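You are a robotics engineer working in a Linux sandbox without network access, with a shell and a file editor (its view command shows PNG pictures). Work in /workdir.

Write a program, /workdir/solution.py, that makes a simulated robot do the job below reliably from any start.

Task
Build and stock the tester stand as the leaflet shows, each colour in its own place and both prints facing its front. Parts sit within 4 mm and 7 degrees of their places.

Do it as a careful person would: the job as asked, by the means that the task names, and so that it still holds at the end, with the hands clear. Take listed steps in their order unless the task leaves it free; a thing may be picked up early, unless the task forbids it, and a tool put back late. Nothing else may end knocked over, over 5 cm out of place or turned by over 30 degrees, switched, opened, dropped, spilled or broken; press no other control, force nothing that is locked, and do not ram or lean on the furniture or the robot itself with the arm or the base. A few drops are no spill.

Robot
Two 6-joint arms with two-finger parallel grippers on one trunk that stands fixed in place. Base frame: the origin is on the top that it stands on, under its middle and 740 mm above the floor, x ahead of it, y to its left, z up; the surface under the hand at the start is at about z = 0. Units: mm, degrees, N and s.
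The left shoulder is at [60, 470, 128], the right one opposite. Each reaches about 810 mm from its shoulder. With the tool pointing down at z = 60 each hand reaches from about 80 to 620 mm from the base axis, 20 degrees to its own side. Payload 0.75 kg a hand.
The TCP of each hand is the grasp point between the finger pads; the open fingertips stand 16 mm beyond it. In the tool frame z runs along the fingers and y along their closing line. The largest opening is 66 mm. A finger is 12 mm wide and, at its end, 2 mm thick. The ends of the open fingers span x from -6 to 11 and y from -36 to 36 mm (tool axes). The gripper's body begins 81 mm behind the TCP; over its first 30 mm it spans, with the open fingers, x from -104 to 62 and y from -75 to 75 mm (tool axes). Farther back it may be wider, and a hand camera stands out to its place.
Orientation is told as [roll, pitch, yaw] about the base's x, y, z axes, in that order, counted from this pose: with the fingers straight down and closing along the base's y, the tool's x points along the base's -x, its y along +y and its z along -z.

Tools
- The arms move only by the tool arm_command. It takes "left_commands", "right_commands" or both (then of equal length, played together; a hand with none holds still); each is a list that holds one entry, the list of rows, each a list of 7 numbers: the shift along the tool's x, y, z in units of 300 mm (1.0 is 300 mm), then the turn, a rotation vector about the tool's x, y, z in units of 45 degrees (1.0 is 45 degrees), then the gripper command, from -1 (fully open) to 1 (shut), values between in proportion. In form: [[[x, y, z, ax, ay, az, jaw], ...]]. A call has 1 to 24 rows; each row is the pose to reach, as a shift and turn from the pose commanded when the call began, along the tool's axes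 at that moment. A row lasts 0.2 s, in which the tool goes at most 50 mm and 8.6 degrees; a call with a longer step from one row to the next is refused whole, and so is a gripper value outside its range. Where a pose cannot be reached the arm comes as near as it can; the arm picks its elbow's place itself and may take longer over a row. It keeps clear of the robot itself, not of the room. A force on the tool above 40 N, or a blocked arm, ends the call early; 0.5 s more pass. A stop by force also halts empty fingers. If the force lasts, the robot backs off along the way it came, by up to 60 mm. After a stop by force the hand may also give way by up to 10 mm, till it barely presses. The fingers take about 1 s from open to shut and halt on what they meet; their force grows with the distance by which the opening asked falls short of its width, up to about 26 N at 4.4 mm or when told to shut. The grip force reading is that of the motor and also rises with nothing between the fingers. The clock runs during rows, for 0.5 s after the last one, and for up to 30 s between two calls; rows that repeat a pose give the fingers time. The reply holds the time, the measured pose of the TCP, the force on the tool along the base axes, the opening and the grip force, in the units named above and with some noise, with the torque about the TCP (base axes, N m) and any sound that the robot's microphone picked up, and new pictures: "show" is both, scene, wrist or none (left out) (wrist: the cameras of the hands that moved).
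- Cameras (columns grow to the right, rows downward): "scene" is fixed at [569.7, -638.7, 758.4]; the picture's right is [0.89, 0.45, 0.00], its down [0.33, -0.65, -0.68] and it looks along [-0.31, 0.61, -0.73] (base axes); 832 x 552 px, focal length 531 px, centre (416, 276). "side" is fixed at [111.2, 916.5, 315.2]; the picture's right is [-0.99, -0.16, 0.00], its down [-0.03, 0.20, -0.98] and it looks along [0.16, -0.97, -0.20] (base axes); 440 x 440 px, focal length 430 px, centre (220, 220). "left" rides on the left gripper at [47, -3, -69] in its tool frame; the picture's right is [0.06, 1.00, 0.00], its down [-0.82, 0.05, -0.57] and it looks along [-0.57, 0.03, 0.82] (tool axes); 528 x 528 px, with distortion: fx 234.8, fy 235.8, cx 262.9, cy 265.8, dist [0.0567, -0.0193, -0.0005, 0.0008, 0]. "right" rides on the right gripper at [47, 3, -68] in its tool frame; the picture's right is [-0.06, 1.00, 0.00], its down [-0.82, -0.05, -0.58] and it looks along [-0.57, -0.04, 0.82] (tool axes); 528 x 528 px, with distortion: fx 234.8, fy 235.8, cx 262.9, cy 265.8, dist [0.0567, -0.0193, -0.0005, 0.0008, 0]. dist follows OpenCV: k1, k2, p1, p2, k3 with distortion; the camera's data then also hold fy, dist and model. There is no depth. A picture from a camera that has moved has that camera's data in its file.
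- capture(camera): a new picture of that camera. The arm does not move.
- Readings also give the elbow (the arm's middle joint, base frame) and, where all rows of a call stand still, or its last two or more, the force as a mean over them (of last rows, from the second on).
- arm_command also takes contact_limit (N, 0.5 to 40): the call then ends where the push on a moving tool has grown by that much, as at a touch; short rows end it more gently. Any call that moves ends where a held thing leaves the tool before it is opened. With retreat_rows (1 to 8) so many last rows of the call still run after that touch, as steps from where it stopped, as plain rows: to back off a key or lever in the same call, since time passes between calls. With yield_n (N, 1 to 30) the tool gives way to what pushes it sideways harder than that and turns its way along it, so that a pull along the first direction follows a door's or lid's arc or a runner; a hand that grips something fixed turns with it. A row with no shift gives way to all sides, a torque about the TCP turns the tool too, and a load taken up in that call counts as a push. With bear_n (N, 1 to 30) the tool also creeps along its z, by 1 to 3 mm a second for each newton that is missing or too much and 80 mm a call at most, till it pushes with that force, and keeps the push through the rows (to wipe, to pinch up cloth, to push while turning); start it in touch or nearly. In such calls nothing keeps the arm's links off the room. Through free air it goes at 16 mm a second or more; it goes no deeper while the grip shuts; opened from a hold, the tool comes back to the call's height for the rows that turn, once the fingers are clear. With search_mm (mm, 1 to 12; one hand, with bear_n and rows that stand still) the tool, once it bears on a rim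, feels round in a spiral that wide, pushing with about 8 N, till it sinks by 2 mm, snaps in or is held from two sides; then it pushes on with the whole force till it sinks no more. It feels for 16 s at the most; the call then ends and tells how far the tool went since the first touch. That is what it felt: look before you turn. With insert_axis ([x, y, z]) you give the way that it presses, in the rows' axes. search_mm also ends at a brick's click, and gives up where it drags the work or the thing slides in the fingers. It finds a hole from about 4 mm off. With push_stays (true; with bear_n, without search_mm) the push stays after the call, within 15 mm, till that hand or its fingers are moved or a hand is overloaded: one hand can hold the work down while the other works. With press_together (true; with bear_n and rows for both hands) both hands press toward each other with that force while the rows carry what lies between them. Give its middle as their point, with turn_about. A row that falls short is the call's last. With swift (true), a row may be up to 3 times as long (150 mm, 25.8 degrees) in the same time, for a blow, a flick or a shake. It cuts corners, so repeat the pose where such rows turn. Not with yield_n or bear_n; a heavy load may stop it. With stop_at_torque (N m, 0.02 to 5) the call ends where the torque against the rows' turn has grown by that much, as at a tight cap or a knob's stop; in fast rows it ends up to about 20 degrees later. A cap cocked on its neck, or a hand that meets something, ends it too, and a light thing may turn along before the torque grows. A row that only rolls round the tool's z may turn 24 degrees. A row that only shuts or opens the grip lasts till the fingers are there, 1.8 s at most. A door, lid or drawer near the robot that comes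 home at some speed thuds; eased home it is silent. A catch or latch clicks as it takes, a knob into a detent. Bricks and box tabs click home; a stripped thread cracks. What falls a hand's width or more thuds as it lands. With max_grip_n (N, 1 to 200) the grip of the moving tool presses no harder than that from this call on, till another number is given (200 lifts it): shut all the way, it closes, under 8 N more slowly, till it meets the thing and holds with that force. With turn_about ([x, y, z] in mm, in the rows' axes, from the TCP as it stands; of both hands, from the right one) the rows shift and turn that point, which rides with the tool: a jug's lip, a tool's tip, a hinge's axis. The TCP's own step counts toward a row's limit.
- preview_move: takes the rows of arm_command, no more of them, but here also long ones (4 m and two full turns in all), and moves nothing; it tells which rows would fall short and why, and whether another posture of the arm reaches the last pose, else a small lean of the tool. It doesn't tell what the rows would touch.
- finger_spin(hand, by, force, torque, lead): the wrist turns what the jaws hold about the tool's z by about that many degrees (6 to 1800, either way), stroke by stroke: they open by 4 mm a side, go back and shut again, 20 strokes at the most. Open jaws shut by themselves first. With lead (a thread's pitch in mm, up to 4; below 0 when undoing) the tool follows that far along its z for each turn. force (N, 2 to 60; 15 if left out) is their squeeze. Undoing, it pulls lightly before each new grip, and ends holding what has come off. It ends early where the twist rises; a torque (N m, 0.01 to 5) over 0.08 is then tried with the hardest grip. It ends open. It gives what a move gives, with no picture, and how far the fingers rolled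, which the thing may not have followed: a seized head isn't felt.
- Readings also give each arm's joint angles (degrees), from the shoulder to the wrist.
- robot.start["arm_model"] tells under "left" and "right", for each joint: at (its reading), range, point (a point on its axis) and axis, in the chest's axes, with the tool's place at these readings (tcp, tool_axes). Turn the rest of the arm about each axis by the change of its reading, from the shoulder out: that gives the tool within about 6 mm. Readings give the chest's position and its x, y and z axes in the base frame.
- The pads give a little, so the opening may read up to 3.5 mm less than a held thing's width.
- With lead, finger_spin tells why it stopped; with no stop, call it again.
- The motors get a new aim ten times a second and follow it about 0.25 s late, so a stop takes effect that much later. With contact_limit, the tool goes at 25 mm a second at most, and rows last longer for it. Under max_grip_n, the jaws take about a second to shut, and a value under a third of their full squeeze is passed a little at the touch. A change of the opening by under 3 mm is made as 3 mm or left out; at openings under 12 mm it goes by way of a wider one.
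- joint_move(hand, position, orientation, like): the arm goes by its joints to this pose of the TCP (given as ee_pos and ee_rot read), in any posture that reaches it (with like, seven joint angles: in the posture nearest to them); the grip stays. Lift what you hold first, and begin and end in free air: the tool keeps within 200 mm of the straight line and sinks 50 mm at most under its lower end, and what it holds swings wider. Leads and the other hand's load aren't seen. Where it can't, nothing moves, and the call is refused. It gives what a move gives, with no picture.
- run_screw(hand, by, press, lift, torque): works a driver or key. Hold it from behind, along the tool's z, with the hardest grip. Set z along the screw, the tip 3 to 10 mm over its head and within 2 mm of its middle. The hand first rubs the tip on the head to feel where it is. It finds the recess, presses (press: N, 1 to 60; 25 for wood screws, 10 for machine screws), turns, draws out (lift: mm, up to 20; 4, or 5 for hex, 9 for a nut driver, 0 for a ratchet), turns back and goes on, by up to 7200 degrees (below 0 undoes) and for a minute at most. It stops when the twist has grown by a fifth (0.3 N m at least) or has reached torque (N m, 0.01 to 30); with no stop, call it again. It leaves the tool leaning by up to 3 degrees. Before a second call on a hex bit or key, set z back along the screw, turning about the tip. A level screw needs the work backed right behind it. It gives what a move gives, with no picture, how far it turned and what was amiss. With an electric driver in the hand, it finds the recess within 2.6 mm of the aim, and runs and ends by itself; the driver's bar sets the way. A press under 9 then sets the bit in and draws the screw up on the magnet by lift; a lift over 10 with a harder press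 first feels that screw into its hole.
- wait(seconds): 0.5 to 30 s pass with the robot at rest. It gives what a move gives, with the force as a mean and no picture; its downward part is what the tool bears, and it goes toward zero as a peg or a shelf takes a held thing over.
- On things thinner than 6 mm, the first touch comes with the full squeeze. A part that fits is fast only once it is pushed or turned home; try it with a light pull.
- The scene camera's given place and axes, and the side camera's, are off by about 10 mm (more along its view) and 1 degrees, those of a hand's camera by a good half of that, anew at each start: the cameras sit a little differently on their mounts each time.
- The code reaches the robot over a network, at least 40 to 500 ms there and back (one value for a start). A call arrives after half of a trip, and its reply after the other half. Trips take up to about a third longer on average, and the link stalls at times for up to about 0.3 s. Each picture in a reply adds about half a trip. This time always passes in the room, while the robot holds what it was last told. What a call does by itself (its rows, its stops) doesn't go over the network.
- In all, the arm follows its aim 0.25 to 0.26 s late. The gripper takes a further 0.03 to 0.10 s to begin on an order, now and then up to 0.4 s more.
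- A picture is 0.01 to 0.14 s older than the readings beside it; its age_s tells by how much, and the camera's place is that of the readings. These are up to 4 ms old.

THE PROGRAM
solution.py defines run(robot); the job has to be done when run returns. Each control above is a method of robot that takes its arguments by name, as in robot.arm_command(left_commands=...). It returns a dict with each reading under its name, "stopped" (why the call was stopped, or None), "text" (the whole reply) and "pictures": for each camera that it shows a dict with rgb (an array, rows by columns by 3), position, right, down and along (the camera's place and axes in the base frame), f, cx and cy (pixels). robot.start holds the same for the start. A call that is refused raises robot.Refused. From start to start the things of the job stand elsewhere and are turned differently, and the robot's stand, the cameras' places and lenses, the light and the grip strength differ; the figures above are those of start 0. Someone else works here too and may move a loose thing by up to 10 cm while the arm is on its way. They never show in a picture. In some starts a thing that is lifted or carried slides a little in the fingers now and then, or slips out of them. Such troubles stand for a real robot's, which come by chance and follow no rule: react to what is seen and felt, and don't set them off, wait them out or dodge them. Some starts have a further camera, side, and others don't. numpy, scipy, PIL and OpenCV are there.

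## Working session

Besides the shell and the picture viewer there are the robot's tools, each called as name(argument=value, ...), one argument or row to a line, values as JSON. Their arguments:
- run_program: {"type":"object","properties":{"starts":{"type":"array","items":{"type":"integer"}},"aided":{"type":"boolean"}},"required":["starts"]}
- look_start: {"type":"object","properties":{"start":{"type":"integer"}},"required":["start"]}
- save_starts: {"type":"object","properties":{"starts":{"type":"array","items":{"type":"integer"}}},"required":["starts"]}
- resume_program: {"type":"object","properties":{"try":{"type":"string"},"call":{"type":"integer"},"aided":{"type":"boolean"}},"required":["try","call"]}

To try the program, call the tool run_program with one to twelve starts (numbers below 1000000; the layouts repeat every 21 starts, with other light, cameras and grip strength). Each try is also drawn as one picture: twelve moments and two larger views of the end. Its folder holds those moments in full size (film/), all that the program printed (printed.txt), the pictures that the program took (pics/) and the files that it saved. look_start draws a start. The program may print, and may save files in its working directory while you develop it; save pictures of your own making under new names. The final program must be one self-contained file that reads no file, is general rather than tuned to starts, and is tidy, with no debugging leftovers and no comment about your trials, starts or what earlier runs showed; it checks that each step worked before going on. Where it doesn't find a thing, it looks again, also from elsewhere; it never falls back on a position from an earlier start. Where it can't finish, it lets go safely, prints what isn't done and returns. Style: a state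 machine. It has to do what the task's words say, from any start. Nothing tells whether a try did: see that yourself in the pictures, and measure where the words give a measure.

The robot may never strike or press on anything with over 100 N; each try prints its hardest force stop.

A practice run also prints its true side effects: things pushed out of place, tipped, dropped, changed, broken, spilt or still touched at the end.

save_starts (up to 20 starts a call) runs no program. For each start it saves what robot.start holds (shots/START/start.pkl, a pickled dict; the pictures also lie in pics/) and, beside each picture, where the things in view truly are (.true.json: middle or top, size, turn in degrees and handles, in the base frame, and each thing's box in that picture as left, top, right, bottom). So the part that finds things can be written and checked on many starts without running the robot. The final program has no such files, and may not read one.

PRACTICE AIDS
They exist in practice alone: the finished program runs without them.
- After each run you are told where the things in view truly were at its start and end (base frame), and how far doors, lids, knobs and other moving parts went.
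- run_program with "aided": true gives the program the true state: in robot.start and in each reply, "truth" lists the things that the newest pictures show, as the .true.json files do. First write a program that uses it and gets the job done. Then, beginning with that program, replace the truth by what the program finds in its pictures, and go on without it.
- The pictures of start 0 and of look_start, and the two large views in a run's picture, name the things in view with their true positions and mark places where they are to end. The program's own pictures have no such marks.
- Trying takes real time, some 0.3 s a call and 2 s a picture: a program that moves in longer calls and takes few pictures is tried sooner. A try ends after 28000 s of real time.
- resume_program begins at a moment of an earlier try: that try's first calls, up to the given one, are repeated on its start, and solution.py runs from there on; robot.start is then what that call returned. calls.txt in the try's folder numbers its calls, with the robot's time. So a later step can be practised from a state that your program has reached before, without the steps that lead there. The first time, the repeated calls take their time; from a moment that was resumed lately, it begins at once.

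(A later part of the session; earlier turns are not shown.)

```bash
cd /workdir && wc -l dev/src/* dev/*.py
```

```text
   140 dev/src/10_geometry.py
    77 dev/src/20_chain.py
   168 dev/src/30_arm.py
   240 dev/src/40_view.py
   122 dev/src/45_room.py
   190 dev/src/50_parts.py
   100 dev/src/60_find.py
   114 dev/src/70_cell.py
    37 dev/src/80_transfer.py
    28 dev/cal1.py
    27 dev/cal2.py
    22 dev/cal3.py
    40 dev/ef.py
    28 dev/exp1.py
    37 dev/exp2.py
    28 dev/exp3.py
    26 dev/exp4.py
    45 dev/exp5.py
    16 dev/exp6.py
    81 dev/exp7.py
   122 dev/exp8.py
    17 dev/exp9.py
    25 dev/exp_head.py
    37 dev/kin.py
    25 dev/ld.py
    14 dev/mont.py
    67 dev/off.py
    12 dev/plot.py
    54 dev/rec.py
    20 dev/t_cal.py
    13 dev/t_cal2.py
    42 dev/t_cal3.py
    18 dev/t_cal4.py
    60 dev/t_fing.py
    23 dev/t_miss.py
    22 dev/t_plan.py
     8 dev/t_x.py
    25 dev/truthy.py
  2170 total
```

```bash
cd /workdir && cat dev/src/10_geometry* dev/src/20_chain* dev/src/30_arm*
```

```text
import functools
import itertools

import cv2
import numpy as np
from scipy.optimize import least_squares, linear_sum_assignment
from scipy.spatial.transform import Rotation

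DEG = np.pi / 180
UP = np.array([0.0, 0.0, 1.0])
TOOL_DOWN = np.diag([-1.0, 1.0, -1.0])


class Setback(Exception):
    """A step did not work out; the state machine decides how to go on."""


# ---------------------------------------------------------------- geometry

def pose(rotation=None, position=(0, 0, 0)):
    result = np.eye(4)
    if rotation is not None:
        result[:3, :3] = rotation
    result[:3, 3] = position
    return result


def shift(x=0.0, y=0.0, z=0.0):
    return pose(None, (x, y, z))


def turn(x=0.0, y=0.0, z=0.0):
    """The pose of a rotation vector in degrees."""
    return twist(np.array([0, 0, 0, x * DEG, y * DEG, z * DEG]))


def twist(vector):
    return pose(cv2.Rodrigues(np.array(vector[3:], float))[0], vector[:3])


def untwist(poses):
    return np.concatenate([poses[..., :3, 3], Rotation.from_matrix(poses[..., :3, :3]).as_rotvec()], -1)


def planar(x, y, yaw=0.0, z=0.0):
    return shift(x, y, z) @ turn(z=yaw)


def yaw_of(place):
    return np.arctan2(place[1, 0] - place[0, 1], place[0, 0] + place[1, 1]) / DEG


def levelled(place, z=0.0):
    return planar(place[0, 3], place[1, 3], yaw_of(place), z)


def inv(poses):
    return np.linalg.inv(poses)


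def apply(place, points):
    return np.asarray(points, float) @ place[:3, :3].T + place[:3, 3]


def norm(vectors):
    return np.linalg.norm(vectors, axis=-1)


def cross_matrix(v):
    return np.array([[0, -v[2], v[1]], [v[2], 0, -v[0]], [-v[1], v[0], 0]])


def adjoint(place):
    """Carries a small twist from the frame of `place` to its parent frame."""
    result = np.kron(np.eye(2), place[:3, :3])
    result[:3, 3:] = cross_matrix(place[:3, 3]) @ place[:3, :3]
    return result


def spread(mm, degrees):
    """A diagonal pose covariance."""
    return np.diag(np.r_[np.broadcast_to(mm, 3), np.broadcast_to(degrees, 3) * DEG] ** 2)


def moved(covariance, place):
    return adjoint(place) @ covariance @ adjoint(place).T


def axis_turns(axis, angles):
    i, j = (axis + 1) % 3, (axis + 2) % 3
    result = np.zeros(np.shape(angles) + (3, 3))
    result[..., axis, axis] = 1
    result[..., i, i] = result[..., j, j] = np.cos(angles)
    result[..., j, i] = np.sin(angles)
    result[..., i, j] = -np.sin(angles)
    return result


class Solid:
    """A box, or an upright cylinder, given by its centre pose and half sizes."""

    def __init__(self, place, half, is_round=False):
        self.place, self.half, self.is_round = place, np.array(half, float), is_round

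    def at(self, place):
        return Solid(place @ self.place, self.half, self.is_round)

    def local(self, points):
        return (points - self.place[:3, 3]) @ self.place[:3, :3]

    def distance(self, points):
        local = self.local(points)
        if self.is_round:
            excess = np.stack([norm(local[..., :2]) - self.half[0], abs(local[..., 2]) - self.half[2]], -1)
        else:
            excess = abs(local) - self.half
        return norm(np.maximum(excess, 0)) + np.minimum(excess.max(-1), 0)

    def hides(self, eye, points, grow=0.0):
        """Which of the points the solid hides from the eye."""
        start = self.local(eye)
        way = self.local(points) - start
        way = np.where(abs(way) < 1e-9, 1e-9, way)
        a, b = (-self.half - grow - start) / way, (self.half + grow - start) / way
        enter, leave = np.minimum(a, b).max(-1), np.maximum(a, b).min(-1)
        return (enter < leave) & (enter < 1) & (leave > 0)

    def surface(self, step):
        """Points all over the solid's surface."""
        axes = [np.linspace(-h, h, int(np.ceil(2 * h / step)) + 1) for h in self.half]
        points = np.stack(np.meshgrid(*axes), -1).reshape(-1, 3)
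        points = points[np.isclose(abs(points), self.half).any(1)]
        if self.is_round:
            points[:, :2] *= np.minimum(1, self.half[0] / (norm(points[:, :2]) + 1e-9))[:, None]
        return apply(self.place, points)


def block(width, depth, bottom, top, x=0.0, y=0.0, is_round=False):
    return Solid(shift(x, y, (bottom + top) / 2), (width / 2, depth / 2, (top - bottom) / 2), is_round)


# ---------------------------------------------------------------- kinematics

class Chain:
    """An arm with a waist, two pitching joints and a spherical wrist. Angles are in radians."""

    JOINTS = [0, 1, 3, 4, 5, 6]
    WRIST_TO_TOOL = np.array([[0.0, 0, 1], [0, 1, 0], [-1, 0, 0]])

    def __init__(self, model, chest):
        points = np.array(model["point"])[self.JOINTS] + chest
        side = np.sign(model["axis"][0][2])
        self.signs = np.array([side, 1, 1, side, 1, side])
        self.limits = np.sort(np.array(model["range"])[self.JOINTS] * self.signs[:, None] * DEG)
        at = self.angles(model["at"])
        self.shoulder = points[1]
        self.upper = (axis_turns(2, at[0]) @ axis_turns(1, at[1])).T @ (points[2] - points[1]) * [1, 0, 1]
        self.forearm = norm(points[4] - points[2])
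        self.hand = norm(np.array(model["tcp"]) + chest - points[4])
        self.reach = norm(self.upper) + self.forearm

    def angles(self, reading):
        return np.array(reading)[self.JOINTS] * self.signs * DEG

    def frames(self, q):
        """The joints' axes, a point on each, and the tool's pose."""
        q = np.asarray(q)
        waist = axis_turns(2, q[..., 0])
        forearm = waist @ axis_turns(1, q[..., 1] + q[..., 2] - np.pi / 2)
        rolled = forearm @ axis_turns(0, q[..., 3])
        hand = rolled @ axis_turns(1, q[..., 4])
        elbow = self.shoulder + waist @ axis_turns(1, q[..., 1]) @ self.upper
        wrist = elbow + forearm[..., 0] * self.forearm
        tool = np.tile(np.eye(4), q.shape[:-1] + (1, 1))
        tool[..., :3, :3] = hand @ axis_turns(0, q[..., 5]) @ self.WRIST_TO_TOOL
        tool[..., :3, 3] = wrist + hand[..., 0] * self.hand
        axes = np.stack([waist[..., 2], waist[..., 1], waist[..., 1], forearm[..., 0], rolled[..., 1], hand[..., 0]], -2)
        shoulder = np.broadcast_to(self.shoulder, elbow.shape)
        return axes, np.stack([shoulder, shoulder, elbow, wrist, wrist, wrist], -2), tool

    def forward(self, q):
        return self.frames(q)[2]

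    def jacobian(self, q, point):
        """How a point that rides with the tool moves, and how the tool turns, with each joint."""
        axes, origins, _ = self.frames(q)
        return np.vstack([np.cross(axes, point - origins).T, axes.T])

    def load(self, q):
        """The torque of the arm's own weight at each joint, in relative units."""
        axes, origins, tool = self.frames(q)
        elbow, wrist = origins[..., 2, :], origins[..., 4, :]
        masses = ((0.3, (self.shoulder + elbow) / 2, 2), (0.3, (elbow + wrist) / 2, 3),
                  (0.4, (wrist + tool[..., :3, 3]) / 2, 5))
        return sum(mass * (np.arange(6) < joints) * (axes * np.cross(centre[..., None, :] - origins, -UP)).sum(-1)
                   for mass, centre, joints in masses) / 300

    def inverse(self, tool):
        """The elbow-up joint angles for tool poses; the arm is stretched toward a pose out of reach."""
        way = tool[..., :3, 3] - tool[..., :3, 2] * self.hand - self.shoulder
        upper, lean = norm(self.upper), np.arctan2(self.upper[0], self.upper[2])
        distance = np.clip(norm(way), 20, self.reach - 1e-6)
        waist = np.arctan2(way[..., 1], way[..., 0])
        inner = np.arccos(np.clip((upper ** 2 + distance ** 2 - self.forearm ** 2) / (2 * upper * distance), -1, 1))
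        shoulder = np.arctan2(norm(way[..., :2]), way[..., 2]) - inner - lean
        elbow = np.arccos((distance ** 2 - upper ** 2 - self.forearm ** 2) / (2 * upper * self.forearm)) + lean
        forearm = axis_turns(2, waist) @ axis_turns(1, shoulder + elbow - np.pi / 2)
        rest = np.swapaxes(forearm, -1, -2) @ tool[..., :3, :3] @ self.WRIST_TO_TOOL.T
        return np.stack([waist, shoulder, elbow, np.arctan2(rest[..., 1, 0], -rest[..., 2, 0]),
                         np.arccos(np.clip(rest[..., 0, 0], -1, 1)), np.arctan2(rest[..., 0, 1], rest[..., 0, 2])], -1)

    def workable(self, q):
        """Whether the angles keep clear of the joints' ends and of the singular postures."""
        low = np.maximum(self.limits[:, 0] + 6 * DEG, np.array([-150, -90, 23, -110, 14, -180]) * DEG)
        high = np.minimum(self.limits[:, 1] - 6 * DEG, np.array([150, 90, 165, 110, 180, 180]) * DEG)
        return ((q > low) & (q < high)).all(-1)


# ---------------------------------------------------------------- one arm

class Arm:
    """Moves one soft arm. Poses are true ones: the calibration stands between them and the readings."""

    OPEN = 66.0
    FRICTION = np.array([0.15, 0.70, 0.25, 0.12, 0.22, 0.15]) * DEG
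    # The calibration: joint offsets, joint sag under load, the camera's mount and the arm's stand.
    CALIBRATION_SPREAD = np.r_[np.array([1.5, 2, 2, 3, 3, 3]) * DEG, np.full(4, DEG),
                               0.4, 0.3, 0.6, np.full(3, 0.4 * DEG), 2.0, 2.0, 2.0, np.full(2, 0.3 * DEG)]

    def __init__(self, robot, name):
        self.robot, self.name = robot, name
        start = robot.start
        self.chain = Chain(start["arm_model"][name], np.round(start["chest position"]))
        self.calibration = np.zeros(len(self.CALIBRATION_SPREAD))
        self.rough_mount = inv(self._read_pose(start)) @ camera_pose(start["pictures"][name])
        self.read(start)
        self.aim = self.q.copy()
        self.bias = np.zeros(6)
        self.opening = self.OPEN
        self.held = self.grip = None

    def _read_pose(self, reply):
        rotation = Rotation.from_euler("xyz", reply[self.name + "_ee_rot"], degrees=True).as_matrix()
        return pose(rotation @ TOOL_DOWN, reply[self.name + "_ee_pos"])

    def read(self, reply):
        """Takes over a reply's readings; the joint angles are refined with the finer tool pose."""
        q = self.chain.angles(reply[self.name + "_joint angles"])
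        tool, told = self.chain.forward(q), self._read_pose(reply)
        error = np.r_[told[:3, 3] - tool[:3, 3], untwist(told @ inv(tool))[3:]]
        weights = 1 / np.array([0.15] * 3 + [0.04 * DEG] * 3)
        system = np.vstack([self.chain.jacobian(q, tool[:3, 3]) * weights[:, None], np.eye(6) / (0.04 * DEG)])
        self.q = q + np.linalg.lstsq(system, np.r_[error * weights, np.zeros(6)], rcond=None)[0]
        self.reply = reply
        self.gap = reply[self.name + "_finger_gap"]
        self.force = np.array(reply[self.name + "_contact_force"])

    def joint_errors(self, q, calibration=None):
        calibration = self.calibration if calibration is None else calibration
        return calibration[:6] + np.r_[0, calibration[6:10], 0] * self.chain.load(q)

    def mount(self, calibration=None):
        calibration = self.calibration if calibration is None else calibration
        return twist(calibration[10:16]) @ self.rough_mount

    def stand(self, calibration=None):
        calibration = self.calibration if calibration is None else calibration
        return shift(*self.chain.shoulder) @ twist(np.r_[calibration[16:], 0]) @ shift(*-self.chain.shoulder)

    def tool(self, q=None, calibration=None):
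        q = self.q if q is None else q
        return self.stand(calibration) @ self.chain.forward(q + self.joint_errors(q, calibration))

    def joints(self, tool):
        """The readings at which the tool truly has these poses."""
        true = self.chain.inverse(inv(self.stand()) @ tool)
        return true - self.joint_errors(true - self.joint_errors(true))

    def reaches(self, tool):
        true = self.chain.inverse(inv(self.stand()) @ tool)
        return self.chain.workable(true) & self.chain.workable(true - self.joint_errors(true))

    def play(self, aims, **options):
        """Sends one row for each set of joint aims. Returns why the arm was stopped, or None."""
        jaw = float(np.clip(1 - 2 * self.opening / self.OPEN, -1, 1))
        for first in range(0, len(aims), 24):
            part = np.array(aims[first:first + 24])
            steps = untwist(inv(self.chain.forward(self.aim)) @ self.chain.forward(part))
            rows = [(step / np.repeat([300, 45 * DEG], 3)).tolist() + [jaw] for step in steps]
            reply = self.robot.arm_command(**{self.name + "_commands": [rows]}, **options)
            self.read(reply)
            self.aim = part[-1]
            if reply["stopped"]:
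                self.aim = self.q.copy()
                return reply["stopped"]
        return None

    def _rows_between(self, start, end, speed):
        """Joint aims from start to end, no farther apart than a row allows."""
        poses = self.chain.forward(np.linspace(start, end, 9))
        steps = untwist(inv(poses[:-1]) @ poses[1:])
        count = 8 * max(norm(steps[:, :3]).max() / speed, norm(steps[:, 3:]).max() / (7.5 * DEG))
        return list(np.linspace(start, end, int(count) + 2)[1:])

    def follow(self, path, speed=35.0, rest=1, **options):
        """Runs through joint waypoints, leading each joint by its friction."""
        aims, last, heading = [self.aim], self.q, np.zeros(6)
        for waypoint in path:
            heading = np.where(abs(waypoint - last) > 0.05 * DEG, np.sign(waypoint - last), heading)
            aims += self._rows_between(aims[-1], waypoint + self.bias + heading * self.FRICTION, speed)
            last = waypoint
        return self.play(aims[1:] + aims[-1:] * rest, **options)

    def glide(self, goal, step=7.0, **options):
        """Takes the tool along the straight line to this pose."""
        start = self.tool()
        way = untwist(inv(start) @ goal)
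        shares = np.linspace(0, 1, int(max(norm(way[:3]) / step, norm(way[3:]) / (3 * DEG))) + 2)[1:]
        return self.follow(self.joints(np.array([start @ twist(share * way) for share in shares])), **options)

    def learn_bias(self, before, rate=0.7):
        """After a move in free air, learns how far the aims lead the joints apart from the friction."""
        travel = self.q - before
        lead = self.aim - self.q
        moved_joints = abs(travel) > 0.12 * DEG
        self.bias += moved_joints * rate * (lead - np.sign(travel) * self.FRICTION - self.bias)
        self.bias = np.clip(self.bias, lead - 1.3 * self.FRICTION, lead + 1.3 * self.FRICTION)

    def error(self, goal, point):
        """How far a point of the tool frame, and the tool's turn, are from the goal."""
        tool = self.tool()
        return np.r_[apply(goal, point) - apply(tool, point), untwist(goal @ inv(tool))[3:]]

    def settle(self, goal, point=(0, 0, 0), across=0.5, height=1.5, angle=0.5, rounds=12):
        """Nudges the joints till the point and the tool's turn are within the tolerances of the goal."""
        tolerance = np.array([across, across, height] + [angle * DEG] * 3)
        for _ in range(rounds):
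            error = self.error(goal, point) / tolerance
            if max(norm(error[:2]), abs(error[2]), norm(error[3:])) < 1:
                return True
            system = self.chain.jacobian(self.q + self.joint_errors(self.q), apply(self.tool(), point))
            step = sparse_step(system / tolerance[:, None], error, self.FRICTION)
            lead = self.aim - self.q - self.bias
            pushing = np.sign(step) * np.maximum(self.FRICTION, lead * np.sign(step))
            resting = np.clip(lead, -0.6 * self.FRICTION, 0.6 * self.FRICTION)
            before = self.q
            aim = self.q + self.bias + np.where(step == 0, resting, step + pushing)
            if self.play(self._rows_between(self.aim, aim, 15.0) + [aim]):
                raise Setback("the %s arm met something" % self.name)
            self.learn_bias(before)
        return False

    def relax(self):
        """Stops pushing against whatever the hand touches."""
        aim = self.q + self.bias
        self.play(self._rows_between(self.aim, aim, 15.0))

    def raised_by_shoulder(self, q, point, height):
        """The joint readings after the shoulder alone has raised a point of the tool frame."""
        return q + np.eye(6)[1] * height / self.chain.jacobian(q, apply(self.chain.forward(q), point))[2, 1]

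    def set_opening(self, opening, rows=5):
        self.opening = opening
        self.play([self.aim] * rows)

    def look(self):
        """Lets the arm come to rest and takes a picture with its camera."""
        self.play([self.aim] * 3, show="wrist")
        return View(self.reply["pictures"][self.name], self)


def sparse_step(system, error, effort):
    """The joint step that best removes the error while it moves as few sticky joints as it can."""
    best, least = None, np.inf
    for chosen in itertools.product((False, True), repeat=6):
        chosen = np.array(chosen)
        if chosen.any():
            step = np.zeros(6)
            step[chosen] = np.linalg.lstsq(system[:, chosen], error, rcond=None)[0]
            scatter = (system[:, chosen] * (0.2 * effort[chosen] + 0.02 * DEG)) ** 2
            cost = ((system @ step - error) ** 2).sum() + 0.3 * scatter.sum()
            if cost < least:
                best, least = step, cost
    return best
```

```bash
cd /workdir && cat dev/src/40_view* dev/src/45_room* 
```

```text
# ---------------------------------------------------------------- pictures

# One finger in the tool frame, its y counted from the pad: the corners of its blade and of its root.
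FINGER_PIECES = (np.array([(8.9, -0.4, 14), (8.9, 2.3, 14), (-1.4, 0, 15.1), (-25, 6.2, -49), (-24, 7, -57),
                           (-18.7, 7.7, -60), (19.5, 5.9, -39.5), (20, 27.5, -43)]),
                 np.array([(26, 5.2, -45), (26, 45, -45), (28, 5.2, -55), (21, 6, -61), (21, 45, -61),
                           (-18.7, 7.7, -60), (-18.7, 7.7, -81), (-18.7, 45, -81)]))


def camera_pose(picture):
    left, _, right = np.linalg.svd(np.array([picture["right"], picture["down"], picture["along"]]).T)
    return pose(left @ right, picture["position"])


class View:
    """A hand camera's picture with the readings that belong to it."""

    def __init__(self, picture, arm):
        self.arm, self.q, self.gap = arm, arm.q, arm.gap
        self.image = cv2.GaussianBlur(picture["rgb"].astype(np.float32), (0, 0), 0.8)
        self.focal = np.array([picture["f"], picture.get("fy", picture["f"])])
        self.centre = np.array([picture["cx"], picture["cy"]])
        self.distortion = picture.get("dist", np.zeros(5))
        self.mask_fingers()

    @property
    def camera(self):
        return self.arm.tool(self.q) @ self.arm.mount()

    def mask_fingers(self, margin=3):
        mask = np.zeros(self.image.shape[:2], np.uint8)
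        for side, corners in itertools.product((-1, 1), FINGER_PIECES):
            points = np.linspace(corners[:, None], corners[None], 7).reshape(-1, 3)
            points = apply(inv(self.arm.mount()), (points + [0, self.gap / 2, 0]) * [1, side, 1])
            cv2.fillConvexPoly(mask, cv2.convexHull(self.project(points, 6).round().astype(np.int32)), 1)
        self.usable = 1 - cv2.dilate(mask, np.ones((2 * margin + 1,) * 2, np.uint8))

    def project(self, points, widest=2.6):
        """Pixels of points in the camera's frame."""
        flat = points[..., :2] / np.maximum(points[..., 2:], 1e-3)
        flat = flat * np.minimum(1, widest / (norm(flat)[..., None] + 1e-9))
        x, y = flat[..., 0], flat[..., 1]
        k1, k2, p1, p2, k3 = self.distortion
        r = np.minimum(x * x + y * y, 2.8)
        gain = 1 + r * (k1 + r * (k2 + r * k3))
        bent = np.stack([x * gain + 2 * p1 * x * y + p2 * (r + 2 * x * x),
                         y * gain + p1 * (r + 2 * y * y) + 2 * p2 * x * y], -1)
        return bent * self.focal + self.centre

    def sample(self, pixels):
        """The colours at these pixels, and whether they are in the picture and clear of the fingers."""
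        flat = pixels.reshape(-1, 2).astype(np.float32)
        grid = np.concatenate([flat, np.zeros((-len(flat) % 256, 2), np.float32)]).reshape(-1, 256, 2)
        colours = cv2.remap(self.image, grid, None, cv2.INTER_LINEAR, borderMode=cv2.BORDER_REPLICATE)
        valid = cv2.remap(self.usable, grid, None, cv2.INTER_NEAREST)
        return (colours.reshape(-1, 3)[:len(flat)].reshape(pixels.shape[:-1] + (3,)),
                valid.reshape(-1)[:len(flat)].reshape(pixels.shape[:-1]) > 0)

    def colours_at(self, points, camera=None):
        """The colours at points of the base frame."""
        return self.sample(self.project(apply(inv(self.camera if camera is None else camera), points)))


# ---------------------------------------------------------------- edge models
# An edge sample is a row: point, tangent, the way into the surface, colour contrast, weight.

WHITE, RED, BLUISH = (0.0, 0.2, 0.8), (0.7, -0.7, 0.0), (-0.8, 0.0, 0.8)
DARK, BRIGHT, ANY = (-0.4, -0.4, -0.2), (0.2, 0.4, 0.4), (0.0, 0.0, 0.0)


def line_edge(start, end, inward, contrast, weight=1.0, step=4.0, margin=2.0):
    start, end = np.array(start, float), np.array(end, float)
    length = norm(end - start)
    tangent = (end - start) / length
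    margin = min(margin, length / 3)
    along = np.linspace(margin, length - margin, max(3, int(length / step)))[:, None]
    return np.hstack([start + along * tangent, np.tile(np.r_[tangent, inward, contrast, weight], (len(along), 1))])


def rim_edges(x, y, width, depth, z, contrast, weight=1.0, is_hole=True, step=4.0):
    """The rim of a level rectangle."""
    corners = [(-1, -1), (1, -1), (1, 1), (-1, 1)]
    points = [(x + a * width / 2, y + b * depth / 2, z) for a, b in corners]
    outward = np.array([(0, -1, 0), (1, 0, 0), (0, 1, 0), (-1, 0, 0)]) * (1 if is_hole else -1)
    return np.vstack([line_edge(points[i], points[(i + 1) % 4], outward[i], contrast, weight, step) for i in range(4)])


def circle_edges(x, y, radius, z, contrast, weight=1.0, is_hole=True, count=32):
    angles = np.arange(count) * 2 * np.pi / count
    radial = np.stack([np.cos(angles), np.sin(angles), 0 * angles], 1)
    return np.hstack([[x, y, z] + radius * radial, np.cross(UP, radial), radial * (1 if is_hole else -1),
                      np.tile(np.r_[contrast, weight], (count, 1))])


def box_edges(solid, eye, contrast, bevel=0.0, creases=0.0, step=4.0):
    """The outline of a box as the eye sees it, and with a weight of their own the edges inside it."""
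    local, half, edges = solid.local(eye), solid.half - bevel, []
    for axis in range(3):
        first, second = (axis + 1) % 3, (axis + 2) % 3
        for a, b in itertools.product((-1, 1), repeat=2):
            normals = np.eye(3)[[first, second]] * [[a], [b]]
            facing = normals @ local > half[[first, second]]
            if not facing.any() or (facing.all() and not creases):
                continue
            middle, along = normals.sum(0) * half, np.eye(3)[axis]
            if facing.all():
                outward = normals.sum(0) / np.sqrt(2)
                style = (normals[0] - normals[1], ANY, creases)
            else:
                outward = np.cross(along, local - middle)
                outward *= np.sign(outward @ normals.sum(0)) / norm(outward)
                style = (-outward, contrast, 1.0)
            middle = middle + bevel * outward
            edges.append(line_edge(middle - along * half[axis], middle + along * half[axis], *style, step=step))
    return placed_edges(np.vstack(edges), solid.place)


def placed_edges(edges, place):
    result = edges.copy()
    result[:, :3] = apply(place, edges[:, :3])
    for column in (3, 6):
        result[:, column:column + 3] = edges[:, column:column + 3] @ place[:3, :3].T
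    return result


def wall_slant(edges, eye):
    """For rim edges: how far the wall under them is turned toward the eye, as a tangent."""
    sight = eye - edges[:, :3]
    return -(sight * edges[:, 6:9]).sum(1) / sight[:, 2]


class Match:
    """A model's pose that fits a picture, how sure it is, and the share of its edges that were found."""

    def __init__(self, place, covariance, support, count):
        self.place, self.covariance, self.support, self.count = place, covariance, support, count


def project_edges(view, relative, edges):
    """Where the edge samples lie in the picture, and their normals there."""
    pixels = view.project(apply(relative, edges[:, :3]))
    along = view.project(apply(relative, edges[:, :3] + edges[:, 3:6] * 0.5)) - pixels
    inward = view.project(apply(relative, edges[:, :3] + edges[:, 6:9] * 0.5)) - pixels
    normals = along[:, ::-1] * [-1, 1] / (norm(along)[:, None] + 1e-9)
    return pixels, normals * np.where((normals * inward).sum(1) < 0, -1, 1)[:, None]


def edge_strength(steps, contrast):
    """How much colour steps look like the expected contrast; without one, any step counts."""
    return np.where(contrast.any(-1), (steps * contrast).sum(-1), norm(steps) * 0.6)


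def search_edges(view, pixels, normals, contrast, reach):
    """The offset and the strength of the best edge along each normal, and whether it was in view."""
    stride = 0.5 if reach < 8 else 1.0
    offsets = np.arange(-reach - 1.5, reach + 1.51, stride)
    colours, valid = view.sample(pixels[:, None] + offsets[:, None] * normals[:, None])
    strength = edge_strength(colours[:, 2:] - colours[:, :-2], contrast[:, None]) / (2 * stride)
    strength = np.where(valid[:, 2:] & valid[:, :-2], strength, 0)
    offsets = offsets[2:-2]
    before, middle, after = strength[:, :-2], strength[:, 1:-1], strength[:, 2:]
    peaks = (middle >= before) & (middle > after) & (middle > 0) & valid[:, :-4] & valid[:, 4:]
    best = np.argmax(peaks * np.sqrt(abs(middle)) * np.exp(-0.5 * (offsets / reach) ** 2), 1)
    a, b, c, is_peak = (values[np.arange(len(best)), best] for values in (before, middle, after, peaks))
    fine = np.clip((a - c) / (2 * (a - 2 * b + c) - 1e-9), -1, 1)
    centre = len(offsets) // 2 + 2
    return offsets[best] + fine * stride, b * is_peak, valid[:, centre - 3:centre + 4].all(1)


def visible_edges(model, camera, place, occluders):
    edges = model(apply(inv(place), camera[:3, 3]))
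    points = apply(place, edges[:, :3])
    hidden = apply(inv(camera), points)[:, 2] < 15
    for solid in occluders:
        hidden |= solid.hides(camera[:3, 3], points, 2.0)
    return edges[~hidden]


def edge_scores(view, edges, shifts, span):
    """How well edges in the base frame show in the view under each of the shifts, from 0 to 1."""
    to_camera = inv(view.camera)
    normals = project_edges(view, to_camera, edges)[1]
    pixels = view.project(apply(to_camera, edges[:, :3] + shifts[:, None]))
    (inside, inside_valid), (outside, outside_valid) = (view.sample(pixels + way * normals) for way in (span, -span))
    strength, weights = edge_strength(inside - outside, edges[:, 9:12]), edges[:, 12] * (inside_valid & outside_valid)
    return (weights * strength / (abs(strength) + 12)).sum(1) / np.maximum(weights.sum(1), 0.6 * edges[:, 12].sum())


def match_edges(view, camera, model, guess, covariance, reaches=(6, 4, 3, 2, 2), occluders=(), start=None):
    """Fits the model's pose to the edges in the view; the covariance, in the model's frame, holds it to the guess."""
    place = guess if start is None else start
    prior, to_camera = inv(covariance), inv(camera)
    information, support, count = prior, 0.0, 0
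    for reach in reaches:
        edges = visible_edges(model, camera, place, occluders)
        if len(edges) < 6:
            return Match(place, covariance, 0.0, 0)
        pixels, normals = project_edges(view, to_camera @ place, edges)
        offsets, strength, in_view = search_edges(view, pixels, normals, edges[:, 9:12], reach)
        targets = pixels + offsets[:, None] * normals
        trust = edges[:, 12] * in_view * np.clip((strength - 1.2) / 3, 0, 1) / 0.8 ** 2
        for _ in range(4):
            relative = to_camera @ place
            points = apply(relative, edges[:, :3])
            pixels = view.project(points)
            pulls = np.stack([((view.project(points + 0.01 * axis) - pixels) * normals).sum(1) / 0.01
                              for axis in relative[:3, :3].T], 1)
            system = np.hstack([pulls, np.cross(edges[:, :3], pulls)])
            misses = ((targets - pixels) * normals).sum(1)
            weights = trust / (1 + (misses / max(0.5, reach / 5)) ** 2) / max(1, reach / 4)
            information = prior + system.T @ (system * weights[:, None])
            pull = system.T @ (weights * misses) - prior @ untwist(inv(guess) @ place)
            place = place @ twist(np.linalg.solve(information, pull))
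        count = int(in_view.sum())
        found = in_view & (strength > 2) & (abs(misses) < 1.2)
        support = (edges[:, 12] * found).sum() / max((edges[:, 12] * in_view).sum(), 1e-9)
    return Match(place, inv(information), support, count)



def finger_edges(gap):
    lines = (((8.8, -0.45, 14), (-1.4, 0, 15.1), (0, 0, -1), 1.5), ((-1.4, 0, 15.1), (-22.4, 5.8, -42), (1, 0, 0), 2),
             ((8.9, 2.3, 13.9), (16.5, 19.6, -25), (-1, -1, 0), 2))
    return np.vstack([line_edge(*(np.array([start, end, inward]) + np.outer([1, 1, 0], [0, gap / 2, 0])) * [1, side, 1],
                                DARK, step=step) for side in (-1, 1) for start, end, inward, step in lines])


def find_mount(view):
    """Where the camera truly sits on the hand, from the outline of the fingers; None if they do not show well."""
    view.usable[:] = 1
    edges, tool = finger_edges(view.gap), inv(view.arm.rough_mount)
    normals = project_edges(view, tool, edges)[1]
    shifts = np.stack(np.meshgrid(np.arange(-16, 17, 1.5), np.arange(-16, 17, 1.5), np.arange(-28, 29, 2)), -1).reshape(-1, 3)
    pixels = view.project(apply(tool, edges[::3, :3]) + shifts[:, None])
    outside, inside = (np.log(view.sample(pixels + way * normals[::3])[0].sum(-1) + 30) for way in (-4, 4))
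    start = shift(*shifts[np.clip(outside - inside, -0.3, 0.6).mean(1).argmax()]) @ tool
    match = match_edges(view, np.eye(4), lambda eye: edges, tool, moved(spread((6, 6, 12), 0.6), inv(tool)),
                        (10, 7, 5, 3, 2, 2), start=start)
    return inv(match.place) if match.support > 0.75 else None


# ---------------------------------------------------------------- keeping clear

FINGER_SECTIONS = np.array([(-81, -25, 24, 4, 34), (-50, -27, 28, 5, 33), (-42, -23, 26, 5.8, 30),
                            (-25, -16, 16.5, 4, 19.6), (15, -1.5, 9, 0, 2.3)])
HAND_BODY = (block(50, 150, -100, -80), block(40, 22, -92, -66, 44), block(54, 44, -135, -83, -78),
             block(70, 40, -135, -100, -20), block(76, 76, -215, -135))
PINCH = np.array([3.7, 0.0, 12.0])


def with_room(points, room):
    return np.column_stack([points, np.broadcast_to(room, len(points))])


@functools.cache
def hand_skin(opening):
    """Points on the hand in the tool frame, each with the room that it needs around it."""
    rings = []
    for z in (15, 11, 7, 2, -4, -11, -18, -26, -34, -43, -53, -66):
        x0, x1, y0, y1 = (np.interp(z, FINGER_SECTIONS[:, 0], column) for column in FINGER_SECTIONS.T[1:])
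        ring = np.array([(x, y + opening / 2, z) for x in np.linspace(x0, x1, 4) for y in (y0, y1)])
        rings += [with_room(ring * [1, side, 1], 0.8 + 0.07 * (15 - z)) for side in (-1, 1)]
    return np.vstack(rings + [with_room(solid.surface(22), 8) for solid in HAND_BODY])


def link(start, end, radius):
    along = (end - start) / norm(end - start)
    across = np.cross(UP, along) / norm(np.cross(UP, along))
    return Solid(pose(np.column_stack([along, across, np.cross(along, across)]), (start + end) / 2),
                 (norm(end - start) / 2 + radius, radius, radius))


def arm_solids(arm):
    _, (_, shoulder, elbow, wrist, _, _), tool = arm.chain.frames(arm.q + arm.joint_errors(arm.q))
    hand = [block(60, 150, -81, -35), block(30, 100, -35, 16), *HAND_BODY]
    return [link(shoulder, elbow + UP, 50), link(elbow, wrist, 45)] + [solid.at(tool) for solid in hand]


def clearance(poses, skin, solids, enough=25.0):
    """For each pose, by how much the skin's points clear the table and the solids."""
    points = np.einsum("nij,pj->npi", poses[:, :3, :3], skin[:, :3]) + poses[:, None, :3, 3]
    return points_clearance(points, skin[:, 3], solids, enough)


def points_clearance(points, room, solids, enough=25.0):
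    result = np.minimum((points[..., 2] - room).min(1), enough)
    low, high = (points - room[:, None]).min(1) - enough, (points + room[:, None]).max(1) + enough
    for solid in solids:
        centre, extent = solid.place[:3, 3], abs(solid.place[:3, :3]) @ solid.half
        near = ((centre + extent > low) & (centre - extent < high)).all(1) & (result > -enough)
        if near.any():
            result[near] = np.minimum(result[near], (solid.distance(points[near]) - room).min(1))
    return result


def arm_clearance(arm, q, skin, solids):
    """For each set of joint readings, by how much the whole arm clears the table and the solids."""
    _, origins, tools = arm.chain.frames(q + arm.joint_errors(q))
    forearm = np.swapaxes(np.linspace(origins[:, 2], origins[:, 4], 7), 0, 1)
    return np.minimum(clearance(arm.stand() @ tools, skin, solids), points_clearance(forearm, np.full(7, 50.0), solids))


def plan_path(arm, goal, skin, solids, wanted):
    """Joint waypoints to the goal that keep clear: straight on, or by way of raised and drawn-in postures."""
    levers = np.array([700, 700, 500, 250, 250, 130])
    ends = np.array([arm.q, goal])
    room = np.minimum(arm_clearance(arm, ends, skin, solids) - 1.5, wanted)

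    def is_clear(start, end):
        samples = np.linspace(start, end, int(abs(end - start) @ levers / 20) + 3)
        needed = np.minimum((room + 0.06 * (abs(samples[:, None] - ends) @ levers)).min(1), wanted)
        return all((arm_clearance(arm, samples[part], skin, solids) >= needed[part]).all()
                   for part in (slice(2, None, 5), slice(None)) if len(samples[part]))

    def detours(end):
        tool = arm.tool(end)
        inward = (arm.chain.shoulder - tool[:3, 3]) * [1, 1, 0]
        inward /= norm(inward)
        steps = np.array(list(itertools.product((0, 30, 70, 130, 200), (0, 30, 90, 170), (0, -50, 50))))[1:]
        tools = np.array([shift(*step @ [UP, inward, np.cross(UP, inward)]) @ tool for step in steps])
        q = arm.joints(tools)
        usable = arm.reaches(tools) & (abs(q - end).max(1) < 80 * DEG)
        return [(0, end)] + [(abs(step) @ [1, 1, 2], via) for step, via in zip(steps[usable], q[usable]) if is_clear(end, via)]

    if is_clear(*ends):
        return [goal]
    pairs = sorted(itertools.product(detours(arm.q), detours(goal)), key=lambda pair: pair[0][0] + pair[1][0])
    for (_, first), (_, second) in pairs[1:60] + pairs[60::len(pairs) // 150 + 1]:
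        if is_clear(first, second):
            return [first, second, goal]
    return None


def attitudes(yaws, tilts, leans=(0,)):
    """Tool orientations: turned about the vertical, tilted about the closing line, leant across it."""
    return np.array([turn(z=yaw) @ pose(TOOL_DOWN) @ turn(y=tilt) @ turn(x=lean)
                     for yaw in yaws for tilt in tilts for lean in leans])


def viewpoints(arm, target, distances, orientations):
    """Tool poses from which the camera has the target in the middle of what the fingers leave free."""
    sight = np.array([-0.12, 0, 0.99])
    return np.concatenate([shift(*target) @ orientations @ shift(*-(arm.mount()[:3, 3] + distance * sight))
                           for distance in distances])


def informative(arm, tools, count):
    """The joint readings, among these tool poses, that tell most about the arm's errors."""
    q = arm.joints(tools)
    systems = []
    for angles, tool, load in zip(q, tools, arm.chain.load(q)):
        jacobian = arm.chain.jacobian(angles, apply(tool, (0, 0, 120))) / np.repeat([0.4, 0.2 * DEG], 3)[:, None]
        systems.append(np.hstack([jacobian, (jacobian * load)[:, 1:5], np.eye(6)[:, [0, 1, 5]] * [2.5, 2.5, 300]]))
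    gains = np.swapaxes(systems, 1, 2) @ systems
    known = np.diag(1 / np.r_[Arm.CALIBRATION_SPREAD[:10], 50, 50, 1] ** 2)
    chosen = []
    for _ in range(count):
        chosen.append(np.linalg.slogdet(known + gains)[1].argmax())
        known = known + gains[chosen[-1]]
        gains[abs(q - q[chosen[-1]]).max(1) < 22 * DEG] = 0
    return q[chosen]
```

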